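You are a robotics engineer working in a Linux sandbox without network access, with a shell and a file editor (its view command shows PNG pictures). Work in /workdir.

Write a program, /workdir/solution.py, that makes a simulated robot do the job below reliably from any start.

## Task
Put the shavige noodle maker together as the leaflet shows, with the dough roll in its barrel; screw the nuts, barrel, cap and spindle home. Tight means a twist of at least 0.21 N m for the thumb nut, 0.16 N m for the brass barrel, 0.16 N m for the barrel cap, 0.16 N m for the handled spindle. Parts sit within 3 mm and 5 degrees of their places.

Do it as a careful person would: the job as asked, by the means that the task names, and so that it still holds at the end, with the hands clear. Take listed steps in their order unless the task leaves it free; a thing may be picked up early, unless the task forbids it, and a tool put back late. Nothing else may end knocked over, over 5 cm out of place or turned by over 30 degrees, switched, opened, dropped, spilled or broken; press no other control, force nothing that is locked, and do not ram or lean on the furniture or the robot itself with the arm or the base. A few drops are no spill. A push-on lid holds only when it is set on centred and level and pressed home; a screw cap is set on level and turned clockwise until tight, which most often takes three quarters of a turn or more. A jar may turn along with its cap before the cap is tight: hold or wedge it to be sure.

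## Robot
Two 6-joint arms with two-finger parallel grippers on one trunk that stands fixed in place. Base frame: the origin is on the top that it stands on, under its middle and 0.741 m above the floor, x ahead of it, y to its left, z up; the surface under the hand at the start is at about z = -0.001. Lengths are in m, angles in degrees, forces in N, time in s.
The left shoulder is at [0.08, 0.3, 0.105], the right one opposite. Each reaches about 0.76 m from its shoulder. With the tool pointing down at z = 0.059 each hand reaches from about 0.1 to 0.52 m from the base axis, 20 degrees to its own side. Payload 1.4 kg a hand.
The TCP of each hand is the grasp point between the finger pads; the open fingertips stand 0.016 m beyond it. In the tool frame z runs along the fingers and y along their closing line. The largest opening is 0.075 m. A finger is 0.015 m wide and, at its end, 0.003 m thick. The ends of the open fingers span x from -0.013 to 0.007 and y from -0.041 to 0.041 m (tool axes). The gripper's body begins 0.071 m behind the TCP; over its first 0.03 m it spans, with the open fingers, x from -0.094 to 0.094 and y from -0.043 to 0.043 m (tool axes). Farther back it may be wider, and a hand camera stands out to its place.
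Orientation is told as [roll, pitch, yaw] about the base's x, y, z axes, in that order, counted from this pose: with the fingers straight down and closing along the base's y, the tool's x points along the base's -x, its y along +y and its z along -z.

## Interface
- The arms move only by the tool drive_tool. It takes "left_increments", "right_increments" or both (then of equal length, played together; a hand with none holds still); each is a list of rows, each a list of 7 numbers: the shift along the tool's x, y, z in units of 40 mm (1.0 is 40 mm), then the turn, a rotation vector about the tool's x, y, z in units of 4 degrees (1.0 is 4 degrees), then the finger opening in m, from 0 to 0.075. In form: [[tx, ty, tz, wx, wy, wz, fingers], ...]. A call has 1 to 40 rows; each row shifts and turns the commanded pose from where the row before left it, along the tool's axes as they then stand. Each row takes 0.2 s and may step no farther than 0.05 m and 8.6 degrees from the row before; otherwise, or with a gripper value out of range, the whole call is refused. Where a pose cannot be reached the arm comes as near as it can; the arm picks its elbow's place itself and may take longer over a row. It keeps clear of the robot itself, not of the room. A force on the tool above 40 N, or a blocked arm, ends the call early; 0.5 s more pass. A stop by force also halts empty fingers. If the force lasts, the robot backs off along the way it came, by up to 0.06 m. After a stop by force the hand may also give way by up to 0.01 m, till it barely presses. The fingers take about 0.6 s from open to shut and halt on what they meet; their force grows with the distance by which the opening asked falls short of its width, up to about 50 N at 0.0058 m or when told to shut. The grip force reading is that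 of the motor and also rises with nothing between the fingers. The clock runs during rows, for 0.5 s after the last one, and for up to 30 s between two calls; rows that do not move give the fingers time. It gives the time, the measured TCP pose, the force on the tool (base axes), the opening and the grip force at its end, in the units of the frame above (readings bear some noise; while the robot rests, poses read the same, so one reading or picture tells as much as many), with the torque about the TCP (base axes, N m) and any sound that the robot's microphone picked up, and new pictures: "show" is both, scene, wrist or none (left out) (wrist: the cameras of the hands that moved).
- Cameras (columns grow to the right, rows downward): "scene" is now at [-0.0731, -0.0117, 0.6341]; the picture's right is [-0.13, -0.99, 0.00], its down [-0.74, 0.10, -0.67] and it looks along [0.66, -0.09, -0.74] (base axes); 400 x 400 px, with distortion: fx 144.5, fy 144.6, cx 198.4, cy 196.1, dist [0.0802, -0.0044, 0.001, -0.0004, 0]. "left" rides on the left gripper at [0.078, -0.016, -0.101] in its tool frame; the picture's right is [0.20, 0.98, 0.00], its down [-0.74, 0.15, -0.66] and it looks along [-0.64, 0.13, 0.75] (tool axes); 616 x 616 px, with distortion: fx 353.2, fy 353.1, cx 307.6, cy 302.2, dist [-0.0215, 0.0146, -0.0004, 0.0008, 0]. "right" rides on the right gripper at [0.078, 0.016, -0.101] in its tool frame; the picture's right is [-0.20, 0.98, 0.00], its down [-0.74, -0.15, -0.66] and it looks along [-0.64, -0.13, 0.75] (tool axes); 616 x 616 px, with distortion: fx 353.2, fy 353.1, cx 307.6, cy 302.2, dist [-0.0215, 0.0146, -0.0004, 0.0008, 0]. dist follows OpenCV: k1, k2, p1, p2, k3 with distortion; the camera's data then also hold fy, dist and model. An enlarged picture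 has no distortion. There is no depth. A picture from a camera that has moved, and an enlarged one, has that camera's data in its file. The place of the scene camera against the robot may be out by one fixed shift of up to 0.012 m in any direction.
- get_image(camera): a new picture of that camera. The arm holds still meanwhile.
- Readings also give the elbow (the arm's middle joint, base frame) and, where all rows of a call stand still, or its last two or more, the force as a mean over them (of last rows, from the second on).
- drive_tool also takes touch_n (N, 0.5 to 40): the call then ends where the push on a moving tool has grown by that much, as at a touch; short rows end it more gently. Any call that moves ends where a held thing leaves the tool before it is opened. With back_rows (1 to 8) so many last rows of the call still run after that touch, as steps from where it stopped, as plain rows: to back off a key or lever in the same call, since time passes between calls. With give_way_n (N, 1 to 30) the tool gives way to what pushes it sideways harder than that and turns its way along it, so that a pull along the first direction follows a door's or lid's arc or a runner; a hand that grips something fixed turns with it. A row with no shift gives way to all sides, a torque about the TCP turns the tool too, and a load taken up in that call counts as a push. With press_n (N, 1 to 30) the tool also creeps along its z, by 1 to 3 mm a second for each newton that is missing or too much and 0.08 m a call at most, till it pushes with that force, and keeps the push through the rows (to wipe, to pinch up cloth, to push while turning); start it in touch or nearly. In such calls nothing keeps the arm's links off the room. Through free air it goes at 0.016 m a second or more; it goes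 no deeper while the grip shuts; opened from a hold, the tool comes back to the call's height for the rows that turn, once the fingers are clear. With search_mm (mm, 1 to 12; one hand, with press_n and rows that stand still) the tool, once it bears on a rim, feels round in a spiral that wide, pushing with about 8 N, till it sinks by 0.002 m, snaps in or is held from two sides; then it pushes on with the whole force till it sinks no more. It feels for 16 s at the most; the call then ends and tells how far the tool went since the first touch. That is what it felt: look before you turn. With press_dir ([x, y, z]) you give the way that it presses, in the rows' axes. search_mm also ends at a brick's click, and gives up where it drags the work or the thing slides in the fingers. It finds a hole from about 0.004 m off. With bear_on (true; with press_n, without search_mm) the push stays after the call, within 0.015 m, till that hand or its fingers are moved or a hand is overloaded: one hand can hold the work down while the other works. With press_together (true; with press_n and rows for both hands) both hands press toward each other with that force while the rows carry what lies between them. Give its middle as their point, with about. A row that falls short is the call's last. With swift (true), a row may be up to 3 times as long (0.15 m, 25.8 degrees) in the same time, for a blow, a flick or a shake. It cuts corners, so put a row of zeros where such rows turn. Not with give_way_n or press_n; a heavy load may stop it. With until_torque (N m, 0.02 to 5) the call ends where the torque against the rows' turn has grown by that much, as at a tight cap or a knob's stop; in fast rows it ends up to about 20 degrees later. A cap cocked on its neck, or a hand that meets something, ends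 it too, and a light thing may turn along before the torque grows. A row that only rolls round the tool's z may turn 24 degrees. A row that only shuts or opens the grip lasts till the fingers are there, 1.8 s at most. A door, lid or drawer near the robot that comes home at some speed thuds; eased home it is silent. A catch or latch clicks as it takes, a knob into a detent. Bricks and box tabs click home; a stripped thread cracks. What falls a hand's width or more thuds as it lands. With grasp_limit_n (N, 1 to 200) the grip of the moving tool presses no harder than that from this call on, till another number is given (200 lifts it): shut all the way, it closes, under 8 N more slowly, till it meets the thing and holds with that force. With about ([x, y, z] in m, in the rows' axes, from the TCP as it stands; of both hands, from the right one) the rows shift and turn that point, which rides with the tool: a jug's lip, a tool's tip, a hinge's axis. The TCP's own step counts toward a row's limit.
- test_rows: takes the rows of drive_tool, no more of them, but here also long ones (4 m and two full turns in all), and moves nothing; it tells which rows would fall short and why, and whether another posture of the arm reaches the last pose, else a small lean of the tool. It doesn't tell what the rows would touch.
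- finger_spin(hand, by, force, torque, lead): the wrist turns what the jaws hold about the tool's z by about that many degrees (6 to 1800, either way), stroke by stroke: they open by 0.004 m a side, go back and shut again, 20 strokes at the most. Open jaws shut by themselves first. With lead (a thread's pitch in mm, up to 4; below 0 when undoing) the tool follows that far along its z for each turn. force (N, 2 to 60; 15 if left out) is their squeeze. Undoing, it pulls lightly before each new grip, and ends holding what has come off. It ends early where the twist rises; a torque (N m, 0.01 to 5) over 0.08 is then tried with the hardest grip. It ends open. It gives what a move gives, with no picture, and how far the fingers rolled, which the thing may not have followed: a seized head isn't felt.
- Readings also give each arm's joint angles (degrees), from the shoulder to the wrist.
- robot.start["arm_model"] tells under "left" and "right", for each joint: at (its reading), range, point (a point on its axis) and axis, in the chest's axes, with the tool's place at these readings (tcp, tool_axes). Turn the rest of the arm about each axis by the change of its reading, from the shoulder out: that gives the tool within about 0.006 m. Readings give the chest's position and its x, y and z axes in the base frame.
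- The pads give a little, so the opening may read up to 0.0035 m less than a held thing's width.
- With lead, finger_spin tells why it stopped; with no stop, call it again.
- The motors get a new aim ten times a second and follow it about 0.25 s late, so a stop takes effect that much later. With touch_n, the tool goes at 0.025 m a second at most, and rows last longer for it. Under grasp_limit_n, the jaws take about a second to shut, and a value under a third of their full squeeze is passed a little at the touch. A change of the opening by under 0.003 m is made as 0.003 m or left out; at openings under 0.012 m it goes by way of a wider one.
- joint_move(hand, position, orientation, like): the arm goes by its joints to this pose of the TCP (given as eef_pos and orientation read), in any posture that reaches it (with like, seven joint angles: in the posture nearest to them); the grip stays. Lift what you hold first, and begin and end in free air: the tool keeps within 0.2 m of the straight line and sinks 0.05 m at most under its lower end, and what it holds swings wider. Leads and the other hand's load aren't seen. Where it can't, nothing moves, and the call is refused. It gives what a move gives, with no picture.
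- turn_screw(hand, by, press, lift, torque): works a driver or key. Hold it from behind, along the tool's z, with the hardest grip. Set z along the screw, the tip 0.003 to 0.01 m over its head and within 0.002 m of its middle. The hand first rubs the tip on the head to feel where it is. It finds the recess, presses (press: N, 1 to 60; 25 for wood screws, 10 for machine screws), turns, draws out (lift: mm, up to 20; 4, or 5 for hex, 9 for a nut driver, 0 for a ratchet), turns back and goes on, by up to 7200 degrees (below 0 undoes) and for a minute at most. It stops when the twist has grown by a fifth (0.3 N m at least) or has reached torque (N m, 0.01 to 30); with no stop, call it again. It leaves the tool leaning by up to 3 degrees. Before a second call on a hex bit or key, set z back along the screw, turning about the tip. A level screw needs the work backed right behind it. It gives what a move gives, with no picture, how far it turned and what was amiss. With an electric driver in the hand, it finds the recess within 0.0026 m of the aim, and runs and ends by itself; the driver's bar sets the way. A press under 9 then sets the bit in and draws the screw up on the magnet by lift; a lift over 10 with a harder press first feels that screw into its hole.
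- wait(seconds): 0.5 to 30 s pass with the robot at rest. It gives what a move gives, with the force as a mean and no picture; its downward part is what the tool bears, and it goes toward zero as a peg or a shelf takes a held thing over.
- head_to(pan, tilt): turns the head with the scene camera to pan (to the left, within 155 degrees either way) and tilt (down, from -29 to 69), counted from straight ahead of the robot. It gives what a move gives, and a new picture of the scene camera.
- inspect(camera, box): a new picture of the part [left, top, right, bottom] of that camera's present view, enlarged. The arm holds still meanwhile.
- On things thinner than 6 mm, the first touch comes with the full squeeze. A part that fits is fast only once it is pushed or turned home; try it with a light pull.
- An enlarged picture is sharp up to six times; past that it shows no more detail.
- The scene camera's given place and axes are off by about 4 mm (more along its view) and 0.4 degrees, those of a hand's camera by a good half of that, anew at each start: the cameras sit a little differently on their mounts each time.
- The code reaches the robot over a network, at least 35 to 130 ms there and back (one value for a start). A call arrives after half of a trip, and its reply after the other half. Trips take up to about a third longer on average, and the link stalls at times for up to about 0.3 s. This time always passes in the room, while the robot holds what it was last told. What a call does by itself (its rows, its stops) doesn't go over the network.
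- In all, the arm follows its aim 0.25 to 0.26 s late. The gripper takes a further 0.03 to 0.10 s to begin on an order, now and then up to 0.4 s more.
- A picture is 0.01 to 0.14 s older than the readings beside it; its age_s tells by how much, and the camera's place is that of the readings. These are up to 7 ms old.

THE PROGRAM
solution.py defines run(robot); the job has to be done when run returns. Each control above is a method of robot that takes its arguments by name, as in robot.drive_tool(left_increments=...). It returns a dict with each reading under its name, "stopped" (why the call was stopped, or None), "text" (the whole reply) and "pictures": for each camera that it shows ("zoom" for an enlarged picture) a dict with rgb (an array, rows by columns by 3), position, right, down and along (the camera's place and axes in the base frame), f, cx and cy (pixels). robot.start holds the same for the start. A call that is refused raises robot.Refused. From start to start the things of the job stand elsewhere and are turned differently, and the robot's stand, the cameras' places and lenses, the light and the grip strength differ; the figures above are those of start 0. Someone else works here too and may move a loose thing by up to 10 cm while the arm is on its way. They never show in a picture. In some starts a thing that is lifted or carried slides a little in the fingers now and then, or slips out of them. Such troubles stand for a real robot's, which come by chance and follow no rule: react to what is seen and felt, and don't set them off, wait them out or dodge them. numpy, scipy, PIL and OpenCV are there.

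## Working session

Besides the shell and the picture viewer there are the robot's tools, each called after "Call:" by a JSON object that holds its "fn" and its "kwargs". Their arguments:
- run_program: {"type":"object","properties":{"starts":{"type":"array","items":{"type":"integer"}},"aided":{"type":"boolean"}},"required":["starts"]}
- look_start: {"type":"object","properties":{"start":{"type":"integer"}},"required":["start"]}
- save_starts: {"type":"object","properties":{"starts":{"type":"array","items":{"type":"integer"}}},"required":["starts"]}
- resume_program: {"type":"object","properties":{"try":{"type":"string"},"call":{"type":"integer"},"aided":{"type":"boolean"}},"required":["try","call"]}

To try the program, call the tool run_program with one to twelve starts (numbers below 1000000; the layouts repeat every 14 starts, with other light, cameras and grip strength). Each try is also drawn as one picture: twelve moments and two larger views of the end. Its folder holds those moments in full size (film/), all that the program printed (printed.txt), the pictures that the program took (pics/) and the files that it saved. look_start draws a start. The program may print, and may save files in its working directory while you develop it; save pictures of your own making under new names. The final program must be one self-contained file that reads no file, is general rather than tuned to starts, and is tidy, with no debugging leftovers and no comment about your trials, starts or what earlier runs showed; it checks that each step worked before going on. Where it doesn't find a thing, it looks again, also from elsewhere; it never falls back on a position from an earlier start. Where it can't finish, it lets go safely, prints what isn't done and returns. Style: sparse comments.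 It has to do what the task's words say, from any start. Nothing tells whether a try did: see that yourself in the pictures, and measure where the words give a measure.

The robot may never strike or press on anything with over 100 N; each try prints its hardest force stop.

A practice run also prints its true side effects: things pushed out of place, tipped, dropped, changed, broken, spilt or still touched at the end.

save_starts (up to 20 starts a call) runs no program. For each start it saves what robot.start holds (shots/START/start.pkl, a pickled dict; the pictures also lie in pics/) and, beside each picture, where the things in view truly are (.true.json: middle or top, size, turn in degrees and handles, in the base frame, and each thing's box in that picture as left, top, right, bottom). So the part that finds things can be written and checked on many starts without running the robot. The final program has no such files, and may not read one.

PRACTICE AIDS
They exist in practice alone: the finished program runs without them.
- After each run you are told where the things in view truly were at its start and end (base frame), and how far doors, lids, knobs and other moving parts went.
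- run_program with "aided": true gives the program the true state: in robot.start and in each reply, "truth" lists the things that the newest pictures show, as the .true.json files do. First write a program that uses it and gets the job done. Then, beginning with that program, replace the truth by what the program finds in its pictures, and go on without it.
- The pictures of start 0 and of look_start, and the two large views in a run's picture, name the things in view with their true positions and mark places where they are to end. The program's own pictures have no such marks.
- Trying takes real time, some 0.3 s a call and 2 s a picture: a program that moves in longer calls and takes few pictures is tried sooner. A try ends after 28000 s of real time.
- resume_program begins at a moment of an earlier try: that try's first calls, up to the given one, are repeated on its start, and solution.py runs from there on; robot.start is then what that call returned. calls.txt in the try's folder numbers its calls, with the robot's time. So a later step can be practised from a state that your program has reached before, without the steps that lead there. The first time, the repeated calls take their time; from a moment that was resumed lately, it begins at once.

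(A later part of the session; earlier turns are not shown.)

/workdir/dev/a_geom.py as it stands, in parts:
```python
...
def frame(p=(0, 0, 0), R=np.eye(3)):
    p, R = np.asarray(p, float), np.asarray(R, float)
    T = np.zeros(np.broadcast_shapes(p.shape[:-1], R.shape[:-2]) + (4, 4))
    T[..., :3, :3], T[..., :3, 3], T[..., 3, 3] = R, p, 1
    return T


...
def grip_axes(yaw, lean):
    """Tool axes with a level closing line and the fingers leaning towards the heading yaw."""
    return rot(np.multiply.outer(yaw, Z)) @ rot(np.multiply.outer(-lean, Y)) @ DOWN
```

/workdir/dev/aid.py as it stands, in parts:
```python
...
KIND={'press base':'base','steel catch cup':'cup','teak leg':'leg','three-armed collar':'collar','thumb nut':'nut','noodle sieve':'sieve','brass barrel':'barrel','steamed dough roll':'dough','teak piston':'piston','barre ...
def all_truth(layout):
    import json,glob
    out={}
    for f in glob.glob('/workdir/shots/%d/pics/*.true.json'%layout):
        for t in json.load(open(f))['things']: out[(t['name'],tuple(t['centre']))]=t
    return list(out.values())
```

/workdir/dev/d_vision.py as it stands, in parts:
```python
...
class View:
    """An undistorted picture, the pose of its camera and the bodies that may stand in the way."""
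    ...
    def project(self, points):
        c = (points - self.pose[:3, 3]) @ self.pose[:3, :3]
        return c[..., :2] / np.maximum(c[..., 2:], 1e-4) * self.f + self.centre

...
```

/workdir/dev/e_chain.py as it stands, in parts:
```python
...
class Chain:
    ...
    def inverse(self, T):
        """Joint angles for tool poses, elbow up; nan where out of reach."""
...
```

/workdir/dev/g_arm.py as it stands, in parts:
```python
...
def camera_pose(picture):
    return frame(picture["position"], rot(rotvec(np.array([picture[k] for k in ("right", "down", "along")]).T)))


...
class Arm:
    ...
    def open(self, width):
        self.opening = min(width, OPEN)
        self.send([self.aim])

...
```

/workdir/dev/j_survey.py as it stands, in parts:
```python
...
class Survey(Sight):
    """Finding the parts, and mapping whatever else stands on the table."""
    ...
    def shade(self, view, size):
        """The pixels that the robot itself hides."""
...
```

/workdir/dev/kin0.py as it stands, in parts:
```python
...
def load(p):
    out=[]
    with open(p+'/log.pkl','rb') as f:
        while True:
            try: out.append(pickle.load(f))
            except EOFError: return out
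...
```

```bash
cd /workdir/dev && cat g_arm.py h_bench.py i_sight.py j_survey.py
```

```text
from f_body import *


def camera_pose(picture):
    return frame(picture["position"], rot(rotvec(np.array([picture[k] for k in ("right", "down", "along")]).T)))


def line(start, end, count=6):
    return np.array([nudged(start, s * gap(start, end)) for s in np.linspace(0, 1, count + 1)[1:]])


class Arm:
    """One arm. Angles and poses are true ones: the readings plus the offsets that the cameras found."""

    FRICTION = np.array([0.18, 0.5, 0.4, 0.5, 0.42, 0.36]) * DEG
    PLAY = np.array([0.14, 0.035, 0.025, 0.035, 0.03, 0.05]) * DEG
    JITTER = 0.18 * DEG

    def __init__(self, robot, side):
        start = robot.start
        self.robot, self.side, self.lens = robot, side, start["pictures"][side]
        self.chain = Chain(start["arm_model"][side], start["chest position"])
        self.offsets, self.links, self.load = np.zeros(6), None, None
        self.read(start)
        self.mount = self.given_mount = inv(self.chain.forward(self.motors)) @ camera_pose(self.lens)
        self.hull = Hull(self.chain, self.mount[:3, 3])
        self.opening = min(self.width, OPEN)
        self.forget_aim()

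    @property
    def q(self):
        return self.links + self.offsets + self.sag

    @property
    def tool(self):
        return self.chain.forward(self.q)

    def note(self, reading):
        self.motors = self.chain.inverse(self.chain.stand @ reading)
        self.links = np.clip(self.motors if self.links is None else self.links,
                             self.motors - self.PLAY, self.motors + self.PLAY)
        self.sag = self.chain.droop(self.links)

    def read(self, reply):
        axes = Rotation.from_euler("xyz", reply[self.side + "_orientation"], degrees=True).as_matrix() @ DOWN
        self.note(frame(reply[self.side + "_eef_pos"], axes))
        self.width, self.squeeze = reply[self.side + "_width"], reply[self.side + "_gripper_force"]
        self.force = np.array(reply[self.side + "_contact_force"])
        self.torque = np.array(reply[self.side + "_ft_torque"])

    def forget_aim(self):
        self.aim, self.bias, self.doubt = self.motors, np.zeros(6), np.full(6, DEG ** 2)

    def send(self, aims, **options):
        """Command these motor angles, one for each row; tells whether the call was stopped."""
        poses = self.chain.forward(np.vstack([self.aim, aims]))
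        steps = inv(poses[:-1]) @ poses[1:]
        rows = np.c_[steps[:, :3, 3] / 0.04, rotvec(steps[:, :3, :3]) / (4 * DEG), np.full(len(aims), self.opening)]
        for first in range(0, len(rows), 40):
            reply = self.robot.drive_tool(**{self.side + "_increments": rows[first:first + 40].tolist()}, **options)
            self.read(reply)
            if reply["stopped"]:
                self.forget_aim()
                return reply["stopped"]
        self.aim = aims[-1]
        return None

    def follow(self, path, pace=1.0, free=True, **options):
        """Go through the joint angles of path, leading each joint by its friction."""
        path = np.vstack([self.q, path])
        if np.isnan(path).any():
            raise Trouble("a pose is out of reach")
        dense = np.vstack([path[:1]] + [np.linspace(a, b, 9)[1:] for a, b in zip(path, path[1:])])
        poses = self.chain.forward(dense)
        steps = inv(poses[:-1]) @ poses[1:]
        effort = np.maximum(norm(steps[:, :3, 3], axis=1) / 0.036, norm(rotvec(steps[:, :3, :3]), axis=1) / (7 * DEG))
        done = np.r_[0, np.cumsum(effort + 1e-9)] / pace
        count = int(done[-1] + 0.8 * min(done[-1], 1.25)) + 1
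        shares = np.minimum(1, 0.5 + np.minimum(np.arange(count), np.arange(count)[::-1]))
        marks = np.r_[0, np.cumsum(shares)] / shares.sum() * done[-1]
        way = np.array([np.interp(marks, done, column) for column in dense.T]).T
        way -= self.offsets + self.chain.droop(way)
        lead, aims = np.zeros(6), []
        for before, after in zip(way, way[1:]):
            lead = np.clip(lead + (after - before) / (0.25 * DEG), -1, 1)
            aim = after + self.bias + lead * (self.FRICTION + self.PLAY)
            aims += self.rows_to(aims[-1] if aims else self.aim, aim, 3 if "swift" in options else 1)
        stopped = self.send(aims, **options)
        if free and not stopped:
            self.learn(lead)
        return stopped

    def rows_to(self, start, end, stride=1):
        twist = gap(self.chain.forward(start), self.chain.forward(end)) / stride
        return list(np.linspace(start, end, int(max(norm(twist[:3]) / 0.048, norm(twist[3:]) / (8.4 * DEG))) + 2)[1:])

    def learn(self, lead):
        """Keep track of how far the joints rest off their command, beyond friction."""
        surprise = self.aim - self.motors - self.bias - lead * self.FRICTION
        if abs(self.aim - self.motors).max() > 5 * DEG:
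            self.forget_aim()
            return
        self.doubt = self.doubt + (0.04 * DEG) ** 2
        gain = (abs(lead) == 1) * self.doubt / (self.doubt + self.JITTER ** 2)
        self.bias, self.doubt = self.bias + gain * surprise, (1 - gain) * self.doubt

    def straight(self, pose, pace=1.0, free=True, **options):
        return self.follow(self.chain.inverse(line(self.tool, pose)), pace, free, **options)

    def nudge(self, pose, twist, tolerance):
        """Move a pose that rides with the tool by a small twist, with as few joints as that takes."""
        ride = inv(self.tool) @ pose
        effect = np.array([gap(pose, T @ ride) for T in self.chain.forward(self.q + 1e-6 * np.eye(6))]).T
        effect, wanted = effect / 1e-6 / tolerance[:, None], twist / tolerance
        used = effect * (np.arange(1, 64)[:, None, None] >> np.arange(6) & 1)
        squares = np.swapaxes(used, 1, 2) @ used
        moves = np.linalg.solve(squares + np.eye(6) / (10 * DEG) ** 2, (wanted @ used)[..., None])
        cost = (((used @ moves)[..., 0] - wanted) ** 2).sum(1) + np.einsum("nii", squares) * (0.6 * self.JITTER) ** 2
        move = moves[cost.argmin(), :, 0]
        way = np.sign(move)
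        strain = np.clip(way * (self.aim - self.motors - self.bias), 0.85 * self.FRICTION, 1.6 * self.FRICTION)
        slack = way * self.PLAY - abs(way) * (self.motors - self.links)
        return self.send(self.rows_to(self.aim, self.motors + self.bias + move + slack + way * strain))

    def open(self, width):
        self.opening = min(width, OPEN)
        self.send([self.aim])

    def shut(self, force):
        self.opening = 0.0
        self.send([self.aim], grasp_limit_n=force)
from g_arm import *


class Thing:
    def __init__(self, kind, pose):
        self.kind, self.solids, self.pose = kind, SHAPES[kind], pose
        self.skin = SKINS[kind]
        self.middle = (self.skin.max(0) + self.skin.min(0)) / 2 * Z
        self.reach = norm(self.skin - self.middle, axis=1).max()

    @property
    def centre(self):
        return apply(self.pose, self.middle)


SKINS = {kind: np.vstack([s.skin(6 * MM) for s in solids]) for kind, solids in SHAPES.items()}


class Bench:
    """What is known of the table and the things on it, and the ways of the arms among them."""

    FAR = 0.03

    def __init__(self, robot):
        self.robot, self.things, self.table = robot, [], -0.004
        self.arms = [Arm(robot, side) for side in ("left", "right")]
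        self.lens, self.scene_fix = robot.start["pictures"]["scene"], np.eye(4)

    def room(self, balls, skip=()):
        """For each set of balls, how far it keeps from the things, counted up to FAR."""
        flat, owner = balls.reshape(-1, 4), np.repeat(np.arange(len(balls)), balls.shape[1])
        room, low, high = np.full(len(balls), self.FAR), flat.min(0), flat.max(0)
        for thing in self.things:
            centre, reach = thing.centre, thing.reach + self.FAR
            if thing in skip or norm(np.clip(centre, low[:3], high[:3]) - centre) > reach + high[3]:
                continue
            near = np.flatnonzero(abs(flat[:, 2] - centre[2]) < reach + flat[:, 3])
            near = near[norm(flat[near, :3] - centre, axis=1) < reach + flat[near, 3]]
            local = apply(inv(thing.pose), flat[near, :3])
            for solid in thing.solids:
                np.minimum.at(room, owner[near], solid.distance(local) - flat[near, 3])
        return room

    def clearance(self, arm, q, hand, skip=(), graze=0.0):
        """For each row of joint angles, the least distance to anything; the table counts as graze farther off."""
        result = np.full(len(q), -1.0)
        other = self.arms[arm is self.arms[0]]
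        fixed = [POLE] + other.hull.balls(other.q, other.hull.hand(other.width)[::-9])
        reached = np.flatnonzero(arm.chain.margin(q - arm.offsets) > 1.5 * DEG)
        for rows in np.array_split(reached, len(reached) // 64 + 1) if len(reached) else ():
            links = arm.hull.balls(q[rows], hand)
            balls = np.concatenate(links[2:], 1)
            outer = np.concatenate(links[3:5] + [links[5][:, hand[:, 3] > 2 * MM], links[5][:, ::12]], 1)
            result[rows] = np.min([self.room(balls, skip), (balls[..., 2] - balls[..., 3]).min(1) - self.table + graze,
                                   apart(outer, np.concatenate(links[:2], 1)) + 0.004,
                                   apart(np.concatenate([links[2], outer], 1), np.vstack(fixed)) + 0.004], 0)
        return result

    def hand(self, arm, width=None):
        """The balls of a hand with what it holds."""
        balls = arm.hull.hand(arm.width if width is None else width)
        if arm.load:
            balls = np.vstack([balls, np.insert(apply(arm.load.grip, arm.load.skin[::3]), 3, 2 * MM, 1)])
        return balls

    def route(self, arm, goal):
        """Joint angles to pass on the way to goal, keeping well clear but for the two ends."""
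        hand, skip = self.hand(arm, None if arm.load else arm.opening), [arm.load]
        ends = np.array([arm.q, goal])
        places, slack = arm.chain.forward(ends)[:, :3, 3], self.clearance(arm, ends, hand, skip)

        def passable(q):
            away = norm(arm.chain.forward(q)[:, None, :3, 3] - places, axis=2)
            need = np.minimum(0.022, (slack - 0.003 + 0.15 * away).min(1))
            return self.clearance(arm, q, hand, skip) >= need

        def joined(a, b):
            way = np.linspace(a, b, int(norm((b - a) * [1, 1, 1, .6, .6, .4]) / (2.5 * DEG)) + 2)
            return passable(way[3::7]).all() and passable(way).all()

        if joined(*ends):
            return ends[1:]
        trees, rng = [[ends[:1]], [ends[1:]]], np.random.default_rng(0)
        vias = np.array([arm.chain.raised(q, height) for height in (0.04, 0.1, 0.18) for q in ends])
        for scale in (10, 20, 30, 45, 60, 60):
            vias = vias[passable(vias) & (abs(arm.chain.inverse(arm.chain.forward(vias)) - vias).max(1) < 1e-3)]
            for via in vias[:14]:
                ways = [next((np.vstack([way, via]) for way in sorted(tree, key=lambda w: norm(w[-1] - via))[:4]
                              if joined(way[-1], via)), None) for tree in trees]
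                if all(way is not None for way in ways):
                    way = [*ways[0], *ways[1][-2::-1]]
                    for k in range(len(way) - 2, 0, -1):
                        if len(way) > 3 and joined(way[k - 1], way[k + 1]):
                            del way[k]
                    return way[1:]
                for tree, way in zip(trees, ways):
                    tree += [] if way is None else [way]
            vias = np.linspace(*ends, 80) + rng.normal(0, scale * DEG, (80, 6)) * [.6, 1, 1, 1, .5, .5]
            vias = vias[norm(vias[:, None] - ends, axis=2).sum(1).argsort()]
        raise Trouble("no clear way for the %s arm" % arm.side)

    def travel(self, arm, goal):
        return arm.follow(self.route(arm, goal))

    def raw_pixels(self, arm, points):
        lens = arm.lens if arm else self.lens
        c = apply(inv(arm.tool @ arm.mount if arm else self.scene_fix @ camera_pose(lens)), points)
        x = np.clip(c[:, :2] / np.maximum(c[:, 2:], 0.01), -2, 2)
        r2 = (x ** 2).sum(1, keepdims=True)
        return x * (1 + lens["dist"][0] * r2 + lens["dist"][1] * r2 ** 2) * lens["f"] + [lens["cx"], lens["cy"]]

    def look(self, arm, points):
        """An enlarged view of the points, by the camera of that arm or, for None, the scene camera."""
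        size = len((arm.lens if arm else self.lens)["rgb"])
        u = np.clip(self.raw_pixels(arm, points), 0, size)
        half = max(np.ptp(u, axis=0).max() / 2, size / 12)
        middle = np.clip((u.max(0) + u.min(0)) / 2, half, size - half)
        corners = [int(round(v)) for v in np.r_[middle - half, middle + half]]
        picture = self.robot.inspect(camera=arm.side if arm else "scene", box=corners)["pictures"]["zoom"]
        if arm:
            arm.note(camera_pose(picture) @ inv(arm.given_mount))
        pose = arm.tool @ arm.mount if arm else self.scene_fix @ camera_pose(picture)
        return View(picture["rgb"], picture["f"], (picture["cx"], picture["cy"]), pose,
                    gripper(arm.tool, arm.width) if arm else [])
from h_bench import *


def around(things, margin):
    points = np.vstack([apply(thing.pose, thing.skin[::5]) for thing in things])
    return np.vstack([points + margin * axis for axis in np.vstack([np.eye(3), -np.eye(3)])])


class Sight(Bench):
    """Measuring things with the cameras, and the arms' errors with them."""

    def __init__(self, robot):
        super().__init__(robot)
        self.built, self.sightings, self.fingers = [], [], {}

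    @property
    def base(self):
        return self.built[0]

    def match(self, things, view, prior, search=False, guesses=None):
        """Fit things that keep their places against the first of them; nothing is moved yet."""
        eye, first = view.pose[:3, 3], things[0]
        solids = [Group(t.solids, inv(first.pose) @ t.pose) for t in things]

        def in_line(a, b):
            (p, q), sizes = (a.centre - eye, b.centre - eye), np.array([a.reach, b.reach])
            return norm(unit(p) - unit(q)) < (sizes / norm([p, q], axis=1)).sum()

        view = view.behind([(t.solids, t.pose) for t in self.things
                            if t not in things and any(in_line(t, u) for u in things)])
        if not search:
            return Fit(solids, first.pose, prior, [view])
        scale = view.f / norm(first.centre - eye)
        return locate(solids, guesses or [first.pose], prior, [view], int(np.clip(scale * prior[0, 0] ** 0.5 / 7, 2, 8)))

    def shift(self, things, pose):
        change = pose @ inv(things[0].pose)
        for thing in things:
            thing.pose = change @ thing.pose

    def viewpoints(self, arm, point, near, far, lowest, count=600):
        """Joint angles from which the hand's camera has the point well in its picture."""
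        rng = np.random.default_rng(1)
        yaw = heading(point - arm.chain.points[0]) + rng.uniform(-110, 110, count) * DEG
        axes = grip_axes(yaw, rng.uniform(-20, 45, count) * DEG) @ rot(np.outer(rng.uniform(-30, 30, count) * DEG, X))
        seen = apply(arm.mount, np.outer(rng.uniform(near, far, count), unit(np.array([0, -0.42, 1]))))
        poses = frame(point - np.einsum("nij,nj->ni", axes, seen), axes)
        q = arm.chain.inverse(poses[poses[:, 2, 3] > self.table + lowest])
        q = q[arm.chain.margin(q) > 7 * DEG]
        return q[self.clearance(arm, q, self.hand(arm), [arm.load]) >= self.FAR]

    def sight_base(self, arm, prior):
        view = self.look(arm, around([self.base], 2 * prior[0, 0] ** 0.5))
        fit = self.match([self.base], view, prior, search=True)
        self.debug("base", view, [self.base], fit)
        if fit.score > 0.5 and fit.seen > 0.4:
            scatter = inv(fit.info + inv(spread(30, 10))) + spread(0.4, 0.15)
            self.sightings.append((arm, arm.links + arm.sag if arm else None, inv(view.pose) @ fit.pose,
                                   inv(np.linalg.cholesky(scatter))))
            self.reconcile()
            return True
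        return False

    def sight_fingers(self, arm):
        view = self.look(arm, apply(arm.tool, np.array(box((-25, 12), (-50, 50), (-15, 22))) * MM))
        view.screens, tip = [], arm.tool @ frame(TIP)
        fit = locate([Group(*body) for body in gripper(frame(-TIP), arm.width)[:2]], [tip], spread(3, 0.2), [view])
        self.log("fingers", fit.score, apply(inv(tip), fit.pose[:3, 3]) / MM)
        if fit.score > 0.5:
            self.fingers.setdefault(arm, []).append(apply(inv(view.pose), fit.pose[:3, 3]))

    def reconcile(self):
        """Solve for the poses of base, scene camera and arms, the joints' offsets and the cameras' mounts."""
        arm_sizes = [np.array([12, 5, 3, 0.4, 0.8, 0.5]) * TWIST, np.array([0, 0.4, 0.6, 2.5, 2, 2]) * DEG,
                     np.array([2.3, 2, 2.5, 0.2, 0.2, 0.2]) * TWIST]
        sizes = np.array([(30, 30, 30, 0, 0, 6) * TWIST, (6, 6, 6, 0.3, 0.3, 0.3) * TWIST] + 2 * arm_sizes)
        base, scene = frame(self.base.pose[:3, 3], rot(Z * heading(self.base.pose[:3, 0]))), camera_pose(self.lens)

        def misses(x):
            twists = x.reshape(sizes.shape) * sizes
            self.base.pose, self.scene_fix = nudged(base, twists[0]), nudged(scene, twists[1]) @ inv(scene)
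            for arm, (stand, offsets, mount) in zip(self.arms, (twists[2:5], twists[5:])):
                arm.offsets, arm.mount = offsets, nudged(arm.given_mount, mount)
                arm.chain.stand = nudged(frame(arm.chain.points[0]), stand) @ frame(-arm.chain.points[0])
            cameras = {None: iter([self.scene_fix @ scene] * len(self.sightings))}
            for arm in {s[0] for s in self.sightings} - {None}:
                q = np.array([s[1] for s in self.sightings if s[0] is arm]) + arm.offsets
                cameras[arm] = iter(arm.chain.forward(q) @ arm.mount)
            return np.concatenate([x] + [weight @ gap(self.base.pose, next(cameras[arm]) @ seen)
                                         for arm, _, seen, weight in self.sightings]
                                  + [(apply(arm.mount, np.median(tips, 0)) - TIP) / (0.3 * MM)
                                     for arm, tips in self.fingers.items()])

        left = misses(least_squares(misses, np.zeros(sizes.size), method="lm", xtol=1e-4).x)
        self.log("reconcile", left[48:48 + 6 * len(self.sightings)].reshape(-1, 6).std(0), self.base.pose[:3, 3] / MM)
        self.table = self.base.pose[2, 3]

    def calibrate(self, arm):
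        choices = self.viewpoints(arm, self.base.centre - 0.02 * Z, 0.21, 0.5, 0.15, 1500)
        visited, good = [], 0
        while good < 8 and len(visited) < min(14, len(choices)):
            novelty = norm(choices[:, None] - (visited or [arm.q]), axis=2).min(1)
            visited.append(choices[novelty.argmax() if visited else novelty.argmin()])
            self.travel(arm, visited[-1])
            if len(self.fingers.get(arm, ())) < 5:
                self.sight_fingers(arm)
            good += self.sight_base(arm, spread(13, 3) if good < 2 else spread(6, 1.5))
        if good < 4:
            raise Trouble("the %s hand's camera does not find the base" % arm.side)
        self.log(arm.side, "offsets", arm.offsets / DEG, "mount", gap(arm.given_mount, arm.mount)[:3] / MM)
from i_sight import *


class Survey(Sight):
    """Finding the parts, and mapping whatever else stands on the table."""

    CELL = 0.01
    CORNER = np.array([-0.03, -1.0])
    SHAPE = (80, 200)

    def cells(self):
        grid = np.stack(np.meshgrid(*map(np.arange, self.SHAPE), indexing="ij"), -1)
        return np.insert(self.CORNER + (grid + 0.5) * self.CELL, 2, self.table, -1)

    def park(self, arm, outward=95):
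        turn = outward * DEG * np.sign(arm.chain.points[0, 1])
        place = arm.chain.points[0] * (1, 1, 0) + rot(Z * turn) @ (0.3, 0, 0.29)
        self.travel(arm, arm.chain.inverse(frame(place, grip_axes(turn, 40 * DEG))))

    def overview(self):
        """The table as seen straight down from the scene camera, pieced together while the arms stand aside."""
        eye = (self.scene_fix @ camera_pose(self.lens))[:3, 3]
        size = tuple(int(n * self.CELL / MM) for n in self.SHAPE)
        pose = frame(eye, np.array([Y, X, -Z]).T)
        plan = View(np.zeros((8, 8, 3), np.uint8), (eye[2] - self.table) / MM, (eye[:2] - self.CORNER)[::-1] / MM, pose)
        rgb, filled = np.zeros(size + (3,), np.uint8), np.zeros(size, bool)
        cells = self.cells().reshape(-1, 3)
        pixels = self.raw_pixels(None, cells)
        reach = np.min([norm(cells - arm.chain.points[0], axis=1) for arm in self.arms], 0)
        wanted = (reach < 0.76) & (abs(pixels / len(self.lens["rgb"]) - 0.5).max(1) < 0.49)
        tiles = pixels // (len(self.lens["rgb"]) / 6.4) @ [1, 8]
        for inward in (None, *self.arms):
            for arm in sorted(self.arms, key=lambda a: a is inward):
                self.park(arm, -55 if arm is inward else 95)
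            clear = ~self.shade(plan, size)
            todo = wanted & (clear & ~filled)[5::10, 5::10].ravel()
            for tile in np.unique(tiles[todo]):
                if (todo & (tiles == tile)).sum() > 8:
                    view = self.look(None, cells[todo & (tiles == tile)])
                    square = np.float32([(0, 0), (1, 0), (1, 1), (0, 1)]) * 20 + len(view.rgb) / 2
                    warp = cv2.getPerspectiveTransform(square, np.float32(plan.project(view.on_plane(square, self.table))))
                    inside = cv2.warpPerspective(np.full(view.rgb.shape[:2], 255, np.uint8), warp, size[::-1]) == 255
                    new = inside & clear & ~filled
                    rgb[new], filled[new] = cv2.warpPerspective(view.rgb, warp, size[::-1])[new], True
        return View(rgb, plan.f, plan.centre, pose, valid=ndimage.binary_erosion(filled, iterations=3))

    def shade(self, view, size):
        """The pixels that the robot itself hides."""
        mask, eye = np.zeros(size, np.uint8), view.pose[:3, 3]
        balls = [b for arm in self.arms for b in arm.hull.balls(arm.q, arm.hull.hand(arm.width)[::-3])]
        for ball in np.vstack(balls + [POLE[:2]]):
            rim = ball[:3] + (ball[3] + 0.018) * unit(np.array(box(*[(-1, 0, 1)] * 3), float))
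            if rim[:, 2].max() < eye[2] - 0.05:
                cv2.fillConvexPoly(mask, cv2.convexHull(np.int32(view.project(rim))), 1)
        return mask > 0
```

```bash
cd /workdir/dev && cat old_hands.py exp1.py devtools.py aid.py ../tools/ed.py ../tools/show.py
```

```text
from i_sight import *

# Height of the fingertips on the part and its width there (mm), and the squeeze (N).
HOLDS = {"cup": (17, 62, 15), "leg": (30, 24, 25), "collar": (9.5, 49, 40), "nut": (4, 27, 25), "sieve": (6, 41, 20),
         "barrel": (30, 49, 40), "dough": (23, 38, 3.5), "piston": (15.5, 14, 20), "cap": (6, 58.6, 40),
         "spindle": (58, 20, 40)}
PAD = np.array([-1, 0, 8]) * MM
YAWS = np.arange(36) * 10 * DEG
LEVEL = (0.3, 0.3, 0)


def grasp(kind, yaw, lean):
    """Tool poses in the frame of a part."""
    axes = grip_axes(yaw, lean)
    drop = -(axes[..., 2, :] @ (FINGERS[1][0].corners[:4] - PAD).T).min(-1)
    return frame(np.multiply.outer(HOLDS[kind][0] * MM + drop, Z) - axes @ PAD, axes)


class Hands(Sight):
    """Picking things up and setting them down."""

    def stations(self, arm, kind, lean, poses, skip):
        """For each of YAWS, the least clearance of a hand that has a part at all of these poses."""
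        hand = arm.hull.hand(min(HOLDS[kind][1] * MM + 0.012, OPEN))
        return np.min([self.clearance(arm, arm.chain.inverse(frame(p[:3, 3]) @ grasp(kind, YAWS, lean)), hand, skip)
                       for p in poses], 0)

    def check(self, arm, thing, shift, search):
        """Measure a thing on the table anew."""
        view = self.look(arm, around([thing], (3 * shift + 4) * MM))
        prior = spread((shift, shift, 1.5), (2, 2, 4 if thing.kind in ("collar", "spindle") else 0))
        fit = self.match([thing], view, prior, search)
        self.debug("check", view, [thing], fit)
        if fit.score < 0.3:
            raise Trouble("the %s is not where it was" % thing.kind)
        thing.pose = fit.pose

    def pick(self, arm, thing, hold):
        _, width, force = HOLDS[thing.kind]
        arm.opening = min(width * MM + 0.02, OPEN)
        self.travel(arm, arm.chain.inverse(shifted(thing.pose @ hold, 0.06 * Z)))
        self.check(arm, thing, 6, True)
        arm.straight(thing.pose @ hold, pace=0.4)
        self.log("at grasp", gap(arm.tool, thing.pose @ hold) / TWIST)
        self.check(arm, thing, 2, True)
        for _ in range(3):
            miss = gap(arm.tool, thing.pose @ hold)
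            self.log("miss", miss / TWIST)
            if norm(miss[:3]) < 1.5 * MM:
                break
            arm.nudge(arm.tool, miss, np.r_[[MM] * 3, [1.5 * DEG] * 3])
        arm.shut(force)
        self.log("shut", arm.width / MM, arm.squeeze)
        thing.grip, arm.load = inv(arm.tool) @ thing.pose, thing
        if thing.kind == "dough":
            line = thing.grip[1, :3]
            thing.solids = [Group(SHAPES["dough"], frame(R=np.eye(3) - np.outer(line, line) * (0.953 - arm.width / 0.038)))]
        arm.doubt += (0.3 * DEG) ** 2
        arm.straight(shifted(arm.tool, 0.06 * Z), pace=0.5)
        self.log("lifted", arm.width / MM, arm.squeeze, arm.force, arm.bias / DEG)

    def compare(self, arm, targets, shift):
        """Measure the held part and the things it is to meet in one picture."""
        part = arm.load
        part.pose = arm.tool @ part.grip
        view = self.look(arm, around([part] + targets, (3 * shift + 3) * MM))
        part.pose = arm.tool @ part.grip
        fit = self.match([part], view, spread(shift, (2, 2, 2 if part.kind in ("collar", "spindle") else 0)), shift > 1)
        if fit.score < 0.55:
            pad = apply(arm.tool, PAD)
            guesses = [turned(part.pose, pad, arm.tool[:3, 1] * tilt * DEG) @ frame(R=rot(Z * spin * DEG))
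                       for tilt in (0, -5, 5) for spin in (range(-12, 13, 3) if part.kind == "collar" else (0,))]
            fit = max(fit, self.match([part], view, spread(4, 3), True, guesses), key=lambda f: f.score)
        self.debug("held", view, [part], fit)
        part.pose, part.grip = fit.pose, inv(arm.tool) @ fit.pose
        fit = self.match(targets, view, spread(shift, (0.3, 0.3, 0.5)), shift > 1)
        self.debug("target", view, targets, fit)
        self.shift(targets + [t for t in self.built if t not in targets], fit.pose)

    def miss(self, arm, goal):
        part = arm.load
        part.pose = arm.tool @ part.grip
        miss = gap(part.pose, goal)
        if part.kind != "collar":
            miss[3:] = swing(part.pose[:3, 2], goal[:3, 2])
        return miss

    def align(self, arm, targets, place):
        """Bring the held part to a place given in the frame of the first target."""
        part = arm.load
        tolerance = np.r_[0.45 * MM, 0.45 * MM, 1.5 * MM, 1.2 * DEG, 1.2 * DEG, (0.45 if part.kind == "collar" else 20) * DEG]
        for attempt in range(10):
            self.compare(arm, targets, 1)
            miss = self.miss(arm, targets[0].pose @ place)
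            self.log("align", miss / TWIST)
            if norm(miss / tolerance) < 1.6 + 0.1 * attempt:
                return
            arm.nudge(part.pose, miss, tolerance)

    def bring(self, arm, goal, pace=0.4, free=True):
        twist = self.miss(arm, goal)
        return arm.straight(nudged(arm.load.pose, twist) @ inv(arm.load.grip), pace, free)

    def release(self, arm):
        part, arm.load = arm.load, None
        part.pose, part.solids = arm.tool @ part.grip, SHAPES[part.kind]
        arm.open(arm.width + 0.014)
        arm.doubt += (0.3 * DEG) ** 2
from old_hands import *
from devtools import *
from aid import KIND
class Exp(Hands, Debug):
    def truth(self):
        seen={}
        for a,y in zip(self.arms,(1,-1)):
            T=frame([0.1,0.6*y,0.3],grip_axes(80*y*DEG,40*DEG)); a.follow([a.chain.inverse(frame([0.36,.3*y,.25],grip_axes(0.,30*DEG))),a.chain.inverse(T)])
        seen={0:dict(name='press base',centre=[.322,-.337],foot_top_z=[-.002],yaw=-92),1:dict(name='spindle holder',centre=[.439,-.654],foot_top_z=[-.002],yaw=-92)}
        for t in self.robot.start['truth']: seen[(t['name'],tuple(t['centre']))]=t
        for t in seen.values():
            if t['name'] in KIND:
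                th=Thing(KIND[t['name']],frame([*t['centre'][:2],t['foot_top_z'][0]],rot(Z*(t['yaw']+90)*DEG)))
                if any(o.kind==th.kind and norm(o.centre-th.centre)<.01 for o in self.things): continue
                self.things.append(th)
                if th.kind=='base': self.built.append(th)
        self.table=self.base.pose[2,3]
        self.sight_base(None,spread(8,1))
        for th in self.things:
            if th.kind in('collar',):
                v=self.look(None,around([th],.04)); f=self.match([th],v,spread((12,12,1),(0,0,8)),True,[th.pose@frame(R=rot(Z*a*DEG)) for a in range(0,180,10)]); self.debug('init',v,[th],f); th.pose=f.pose
    def choose(self,arm,thing,poses,screw=False,leans=range(-10,50,10)):
        best=None; hand=arm.hull.hand(min(HOLDS[thing.kind][1]*MM+.02,OPEN))
        for lean in np.array(leans)*DEG:
            G=grasp(thing.kind,YAWS,lean); P=thing.pose@G
            c=np.minimum(self.clearance(arm,arm.chain.inverse(P),hand,[thing],.01),self.clearance(arm,arm.chain.inverse(shifted(P,.06*Z)),hand,[thing]))
            c=np.minimum(c,.012)/MM-abs(arm.chain.inverse(P)[:,5])
            st=self.stations(arm,thing.kind,lean,poses,[thing]); qg=arm.chain.inverse(frame(poses[-1][:3,3])@G)
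            s=np.minimum(st,.008)/MM+np.minimum(arm.chain.margin(qg)/DEG,6)-abs(qg[:,5]); s=np.nan_to_num(s,nan=-999)
            for i in range(36):
                if thing.kind=='spindle' and i%18: continue
                for j in range(36):
                    if thing.kind=='collar' and abs(wrap(YAWS[j]-YAWS[i]-heading(poses[0][:3,0]),120*DEG))>5*DEG: continue
                    v=np.nan_to_num(c[i],nan=-999)+s[j]-abs(lean)/DEG/8+(screw*(st>.002).sum()/3)
                    if best is None or v>best[0]: best=(v,lean,i,j,c[i],st)
        self.log('choose',thing.kind,best[1]/DEG,best[2:5],np.round(best[5]/MM).clip(-9).astype(int))
        return best[1],YAWS[best[2]],YAWS[best[3]]
    def fetch(self,arm,kind,targets,seat,mouth,**k):
        thing=next(t for t in self.things if t.kind==kind and t not in self.built)
        at=lambda z: targets[0].pose@shifted(seat,Z*z*MM)
        lean,a,b=self.choose(arm,thing,[at(0),at(mouth+15)],**k)
        self.pick(arm,thing,grasp(kind,a,lean)); self.lean=lean
        yaw=b-a-heading(at(0)[:3,0])
        if kind=='collar': yaw-=wrap(yaw,120*DEG)
        seat=seat@frame(R=rot(Z*yaw)); self.seat=seat; self.targets=targets
        self.travel(arm,arm.chain.inverse(at(max(mouth+15,95*(kind=='cup')))@inv(thing.grip)))
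        self.compare(arm,targets,2.5); self.bring(arm,at(mouth+4))
        self.align(arm,targets,shifted(seat,Z*(mouth+3)*MM))
        return thing,at
    def lower(self,arm,at,zs):
        for z in zs:
            self.bring(arm,at(z),pace=.25,free=False); self.log('lower',z,self.miss(arm,at(0))/U*-1,arm.force,arm.torque)
    def enter(self,arm,at,depth):
        tol=np.r_[.4*MM,.4*MM,MM,2.5*DEG,2.5*DEG,2*DEG]
        m=self.miss(arm,at(0)); m[2]=-depth*MM; m[3:]=0
        arm.nudge(arm.load.pose,m,tol); self.log('enter',self.miss(arm,at(0))/U*-1,arm.force,arm.torque)
    def leave(self,arm,thing):
        if arm.load: self.release(arm)
        if thing not in self.built: self.built.append(thing)
        v=self.look(arm,around([thing],.015)); f=self.match([thing],v,spread((1,1,4),(1,1,1)),True); self.debug('placed',v,[thing],f); thing.pose=f.pose
        self.robot.get_image(camera=arm.side)
        self.log('placed',thing.kind,gap(np.eye(4),inv(self.base.pose)@thing.pose)/U,[(t['centre'],t['foot_top_z'],t['tilt']) for t in self.robot.truth if KIND.get(t['name']) in (thing.kind,'base')])
        T=shifted(arm.tool,.045*Z)
        while arm.chain.margin(arm.chain.inverse(T)-arm.offsets)<2*DEG: T=turned(T,T[:3,3],-DEG*np.cross(Z,unit(T[:3,3]-arm.chain.points[0])))
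        arm.straight(T,pace=.5)
    def tell(self,arm,*kinds):
        self.robot.get_image(camera=arm.side)
        self.log('  TRUTH',[(KIND[t['name']],t['centre'],t['foot_top_z'],t['yaw'],t['tilt']) for t in self.robot.truth if KIND.get(t['name']) in kinds and norm(np.array(t['centre'][:2])-self.base.pose[:2,3])<.1])
    def arc(self,arm,kind,lean,pose,skip):
        st=self.stations(arm,kind,lean,[pose],skip)
        q=arm.chain.inverse(frame(pose[:3,3])@grasp(kind,YAWS,lean)); ok=(st>.001)&(arm.chain.margin(q-arm.offsets)>4*DEG)
        runs=[(next(n for n in range(37) if n==36 or not ok[(i+n)%36]),i) for i in range(36)]
        n,i=max(runs); return YAWS[i],YAWS[i]+(n-1)*10*DEG
    def sweep(self,arm,kind,lean,p,a,b,dz=0,**k):
        n=int(abs(b-a)/(5*DEG))+2; s=np.linspace(0,1,n)[1:]
        return arm.follow(arm.chain.inverse(frame(p+np.outer(s,Z*dz))@grasp(kind,a+s*(b-a),lean)),**k)
    def state(self,arm,tag,p):
        T=arm.tool; P=apply(T,PAD); tq=arm.torque+np.cross(T[:3,3]-p,arm.force)
        self.log(tag,'yaw',heading(np.cross(T[:3,1],Z))/DEG,'pad',(P-p)/MM,'w',arm.width/MM,arm.squeeze,'F',arm.force,'T',tq)
    def wind(self,arm,kind,z,pitch,strokes,F,torque=.2,pace=dict(pace=2.5,swift=True),gapw=.016):
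        th=arm.load; p=(self.base.pose@self.seat)[:3,3]; e=self
        lo,hi=e.arc(arm,kind,e.lean,frame(p+Z*z),[th]); e.log('arc',lo/DEG,hi/DEG)
        now=lambda: lo-20*DEG+(heading(np.cross(arm.tool[:3,1],Z))-lo+20*DEG)%(2*np.pi)
        def back(): arm.open(HOLDS[kind][1]*MM+gapw); e.sweep(arm,kind,e.lean,p+Z*z,now(),hi,pace=3,swift=True); e.tell(arm,kind,'base')
        for k in range(strokes):
            yaw=now()
            st=e.sweep(arm,kind,e.lean,p+Z*z,yaw,lo,-(yaw-lo)/(2*np.pi)*pitch,free=False,until_torque=torque,**pace); e.state(arm,'turn',p+Z*z)
            z-=(yaw-now())/(2*np.pi)*pitch; e.log('z',z/MM,st)
            if st: break
            back(); arm.shut(F)
        e.z=z; e.lohi=lo,hi
    def probe(self,arm,kind,forces,n=6,gapw=.016):
        e=self; z=e.z; lo,hi=e.lohi; p=(self.base.pose@self.seat)[:3,3]; mid=(lo+hi)/2
        now=lambda: lo-20*DEG+(heading(np.cross(arm.tool[:3,1],Z))-lo+20*DEG)%(2*np.pi)
        for F in forces:
            arm.open(HOLDS[kind][1]*MM+gapw); e.sweep(arm,kind,e.lean,p+Z*z,now(),mid,pace=3,swift=True);  e.tell(arm,kind,'base'); arm.shut(F)
            for k in range(n):
                q=arm.chain.inverse(frame(p+Z*z)@grasp(kind,mid-(k+1)*4*DEG,e.lean)); arm.follow([q],free=False); e.state(arm,'step',p+Z*z)
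        e.tell(arm,kind,'base')
import os, time, pickle
from d_vision import *
np.set_printoptions(precision=2, suppress=True, linewidth=200)
U = np.r_[[MM] * 3, [DEG] * 3]


class Rec:
    """robot wrapper: counts calls, logs (pictures as png refs are in pics/)"""
    def __init__(s, robot):
        s.r = robot; s.start = robot.start; s.Refused = robot.Refused; s.n = 0; s.t = 0; s.truth = []; s.real = 0; s.last = robot.start
        s.f = open('calls.log', 'w')
    def __getattr__(s, n):
        if n.startswith('__'): raise AttributeError(n)
        def f(**k):
            s.n += 1; t = time.time()
            r = getattr(s.r, n)(**k); s.real += time.time() - t
            s.t = r.get('time', s.t); s.truth = r.get('truth') or s.truth; s.last = r
            extra = [l for l in r['text'].split('\n') if not l.startswith(('time', 'left_', 'right_', 'chest', 'head', 'left joints', 'right joints', 'truth'))]
            print(s.n, s.t, n, {a: (len(b) if a.endswith('increments') else b) for a, b in k.items()}, r.get('stopped'), ' | '.join(extra)[:300], file=s.f, flush=True)
            return r
        return f


def overlay(view, bodies, sz=420, gamma=.7):
    ls = [Outline(s, T, view, 7) for s, T in bodies]; px = np.vstack([l.pixels for l in ls] + [np.zeros((0, 2))])
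    H, W = view.rgb.shape[:2]; s = sz / max(W, H)
    im = cv2.resize((255 * (view.rgb / 255.) ** gamma).astype(np.uint8), None, fx=s, fy=s, interpolation=cv2.INTER_AREA)
    for l, c in zip(ls, [(255, 0, 0), (0, 255, 0), (0, 255, 255), (255, 0, 255)] * 20):
        for u in (l.pixels + .5) * s - .5: cv2.circle(im, tuple(np.round(u * 16).astype(int)), 9, c, -1, cv2.LINE_AA, 4)
    return im


class Debug:
    def log(self, *a):
        with open('log.txt', 'a') as f:
            print('%d %.0fs' % (self.robot.n, self.robot.t), *[round(float(x), 2) if isinstance(x, (float, np.floating)) else x for x in a], file=f)
    def debug(self, tag, view, things, fit):
        os.makedirs('dbg', exist_ok=True)
        first = things[0]; rel = [(t.kind, inv(first.pose) @ t.pose) for t in things]
        others = [(t.kind, t.pose) for t in self.things if t not in things and norm(t.pose[:3, 3] - first.pose[:3, 3]) < .2]
        name = 'dbg/%04d_%s_%s' % (self.robot.n, tag, first.kind)
        self.log('  ', tag, first.kind, 'score %.2f seen %.2f' % (fit.score, fit.seen), gap(first.pose, fit.pose) / U)
        pickle.dump(dict(jpg=cv2.imencode('.jpg', view.rgb, [cv2.IMWRITE_JPEG_QUALITY, 97, cv2.IMWRITE_JPEG_SAMPLING_FACTOR, cv2.IMWRITE_JPEG_SAMPLING_FACTOR_444])[1], f=view.f, centre=view.centre, pose=view.pose,
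                         screens=[T for _, T in view.screens], rel=rel, others=others, guess=first.pose, fit=fit.pose, score=fit.score, truth=self.robot.truth), open(name + '.pkl', 'wb'))
    def save(self, name):
        r = self.robot; self.log('SAVE', name)
        for o in [self] + self.arms: o.robot = None
        self.calls = r.n
        pickle.dump(self.__dict__, open('state_%s.pkl' % name, 'wb'))
        for o in [self] + self.arms: o.robot = r
    def restore(self, robot, path):
        self.__dict__.update(pickle.load(open(path, 'rb'))); robot.n = self.calls
        for o in [self] + self.arms: o.robot = robot
        for t in self.things: t.__dict__.update({k: v for k, v in type(t)(t.kind, t.pose).__dict__.items() if k in ('solids', 'skin', 'middle', 'reach') or k not in t.__dict__})
from i_sight import *
KIND={'press base':'base','steel catch cup':'cup','teak leg':'leg','three-armed collar':'collar','thumb nut':'nut','noodle sieve':'sieve','brass barrel':'barrel','steamed dough roll':'dough','teak piston':'piston','barrel cap':'cap','handled spindle':'spindle','spindle holder':'holder'}
def all_truth(layout):
    import json,glob
    out={}
    for f in glob.glob('/workdir/shots/%d/pics/*.true.json'%layout):
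        for t in json.load(open(f))['things']: out[(t['name'],tuple(t['centre']))]=t
    return list(out.values())
def sub(f,a,b):
    f='/workdir/dev/'+f; s=open(f).read(); assert a in s,(f,a); open(f,'w').write(s.replace(a,b))
def between(f,a,b,new):
    f='/workdir/dev/'+f; s=open(f).read(); i=s.index(a); j=s.index(b,i+1) if b else len(s); open(f,'w').write(s[:i]+new+s[j:])
# show.py run cols size pattern... : overlays of debug fits -> v/a.png
import sys,glob,pickle,os; sys.path.insert(0,'/workdir/dev'); sys.path.insert(0,'/workdir/tools')
from f_body import *
from devtools import overlay, U
from lm import mont
def get(f):
    d=pickle.load(open(f,'rb')); sc=[(s,T) for s,T in zip([FINGERS[-1],FINGERS[1],PALM]*2,d['screens'])]
    v=View(cv2.imdecode(d['jpg'],1),d['f'],d['centre'],d['pose'],sc+[(SHAPES[k],T) for k,T in d['others']])
    return d,v,[Group(SHAPES[k],T) for k,T in d['rel']]
if __name__=='__main__':
    raw='raw' in sys.argv; fs=[f for p in sys.argv[4:] for f in sorted(glob.glob(f'/workdir/runs/{sys.argv[1]}/dbg/*{p}*.pkl'))]; ims=[]
    fs=fs[:int(os.environ.get('N',24))]
    for f in fs:
        d,v,s=get(f); ims.append(overlay(v,[] if raw else [(s,d['fit'])],int(sys.argv[3])))
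    mont(ims,int(sys.argv[2]),int(sys.argv[3]),[f.split('/')[-3][9:]+' '+os.path.basename(f)[:-4] for f in fs])
```

View /workdir/runs/028_start10/over.png

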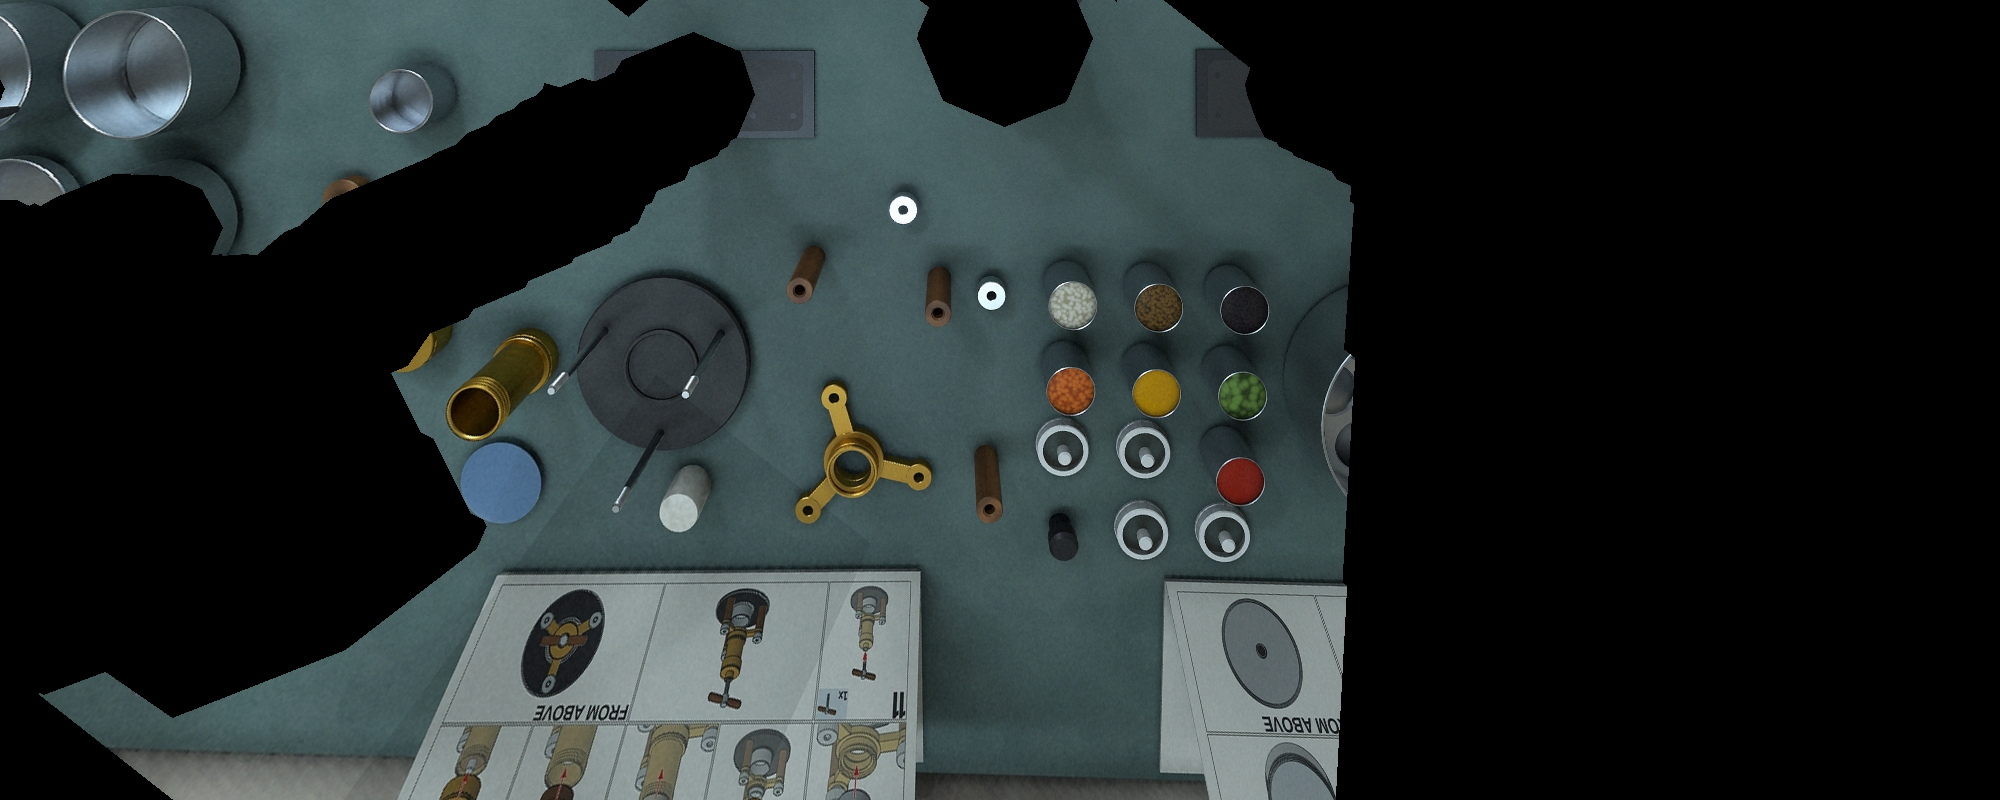

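```bash
cd /workdir && cat > /tmp/p.py <<'E'
import sys; sys.path.insert(0,'/workdir/dev')
from j_survey import *
from aid import *
import pickle
class R: pass
r=R(); r.start=pickle.load(open('shots/10/start.pkl','rb'))
s=Survey(r); print(s.arms[0].chain.limits/DEG, s.arms[0].chain.points)
eye=camera_pose(s.lens)[:3,3]; print(eye)
size=(800,2000); pose=frame(eye,np.array([Y,X,-Z]).T)
plan=View(np.zeros((8,8,3),np.uint8),(eye[2]-s.table)/MM,(eye[:2]-s.CORNER)[::-1]/MM,pose)
ims=[]
def sh(out,rad,z,lean):
    for a in s.arms:
        t=out*DEG*np.sign(a.chain.points[0,1]); q=a.chain.inverse(frame(a.chain.points[0]*(1,1,0)+rot(Z*t)@(rad,0,z),grip_axes(t,lean*DEG))); a.links=q
    print(out,rad,z,lean,(q/DEG).round())
    return s.shade(plan,size)
pts=[]
for l in range(14):
    for t in all_truth(l):
        if t['name'] in KIND: pts.append(t['centre'])
for pair in [((125,.48,.2,45),(-20,.48,.2,45)),((145,.48,.2,45),(-20,.48,.2,45)),((110,.5,.22,60),(-10,.5,.22,60)),((125,.48,.2,45),(-30,.42,.2,35))]:
    a,b=sh(*pair[0]),sh(*pair[1]); im=np.dstack([~a,~b,~(a&b)]).astype(np.uint8)*200
    for p in plan.project(np.array(pts)): cv2.circle(im,tuple(int(v) for v in p),6,(0,0,255),-1)
    ims.append(cv2.resize(im,None,fx=.35,fy=.35,interpolation=cv2.INTER_AREA))
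cv2.imwrite('v/a.png',np.vstack([np.hstack(ims[:2]),np.hstack(ims[2:])]))
for l in range(14):
    st=pickle.load(open('shots/%d/start.pkl'%l,'rb')); print(l,st['head pan, tilt'] if 'head pan, tilt' in st else [k for k in st if 'head' in k], np.round(st['pictures']['scene']['position'],3))
E
python /tmp/p.py
```

```text
[[-148.  173.]
 [ -88.  118.]
 [   2.  175.]
 [ -88.   88.]
 [   2.  178.]
 [-118.  118.]] [[0.06       0.3        0.0639    ]
 [0.08000099 0.29998152 0.1048    ]
 [0.07997037 0.29999708 0.36884554]
 [0.32504225 0.2999853  0.42875982]
 [0.39905083 0.30002295 0.46818213]
 [0.43429209 0.30000264 0.42867108]]
[-0.0926 -0.0528  0.6311]
125 0.48 0.2 45 [-125.   16.   78.   41.   90.   -0.]
-20 0.48 0.2 45 [20. 16. 78. 41. 90. -0.]
145 0.48 0.2 45 [-145.   16.   78.   41.   90.   -0.]
-20 0.48 0.2 45 [20. 16. 78. 41. 90. -0.]
110 0.5 0.22 60 [-110.    9.   92.   19.   90.   -0.]
-10 0.5 0.22 60 [10.  9. 92. 19. 90. -0.]
125 0.48 0.2 45 [-125.   16.   78.   41.   90.   -0.]
-30 0.42 0.2 35 [30. 12. 79. 55. 90. -0.]
0 [-7.7, 47.9] [-0.073 -0.012  0.634]
1 [-27.9, 53.2] [-0.088 -0.038  0.626]
2 [-27.2, 49.9] [-0.084 -0.039  0.631]
3 [-14.1, 54.3] [-0.082 -0.02   0.625]
4 [-31.2, 60.2] [-0.098 -0.038  0.617]
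5 [-33.4, 58.7] [-0.097 -0.041  0.619]
6 [-9.8, 63.4] [-0.092 -0.012  0.613]
7 [-10.8, 61.1] [-0.09  -0.013  0.616]
8 [-7.0, 58.8] [-0.086 -0.009  0.619]
9 [-18.7, 59.8] [-0.09  -0.024  0.617]
10 [-38.1, 49.9] [-0.093 -0.053  0.631]
11 [-26.2, 64.7] [-0.1   -0.029  0.611]
12 [-18.4, 59.5] [-0.09  -0.023  0.618]
13 [4.0, 57.9] [-0.084  0.005  0.62 ]
```

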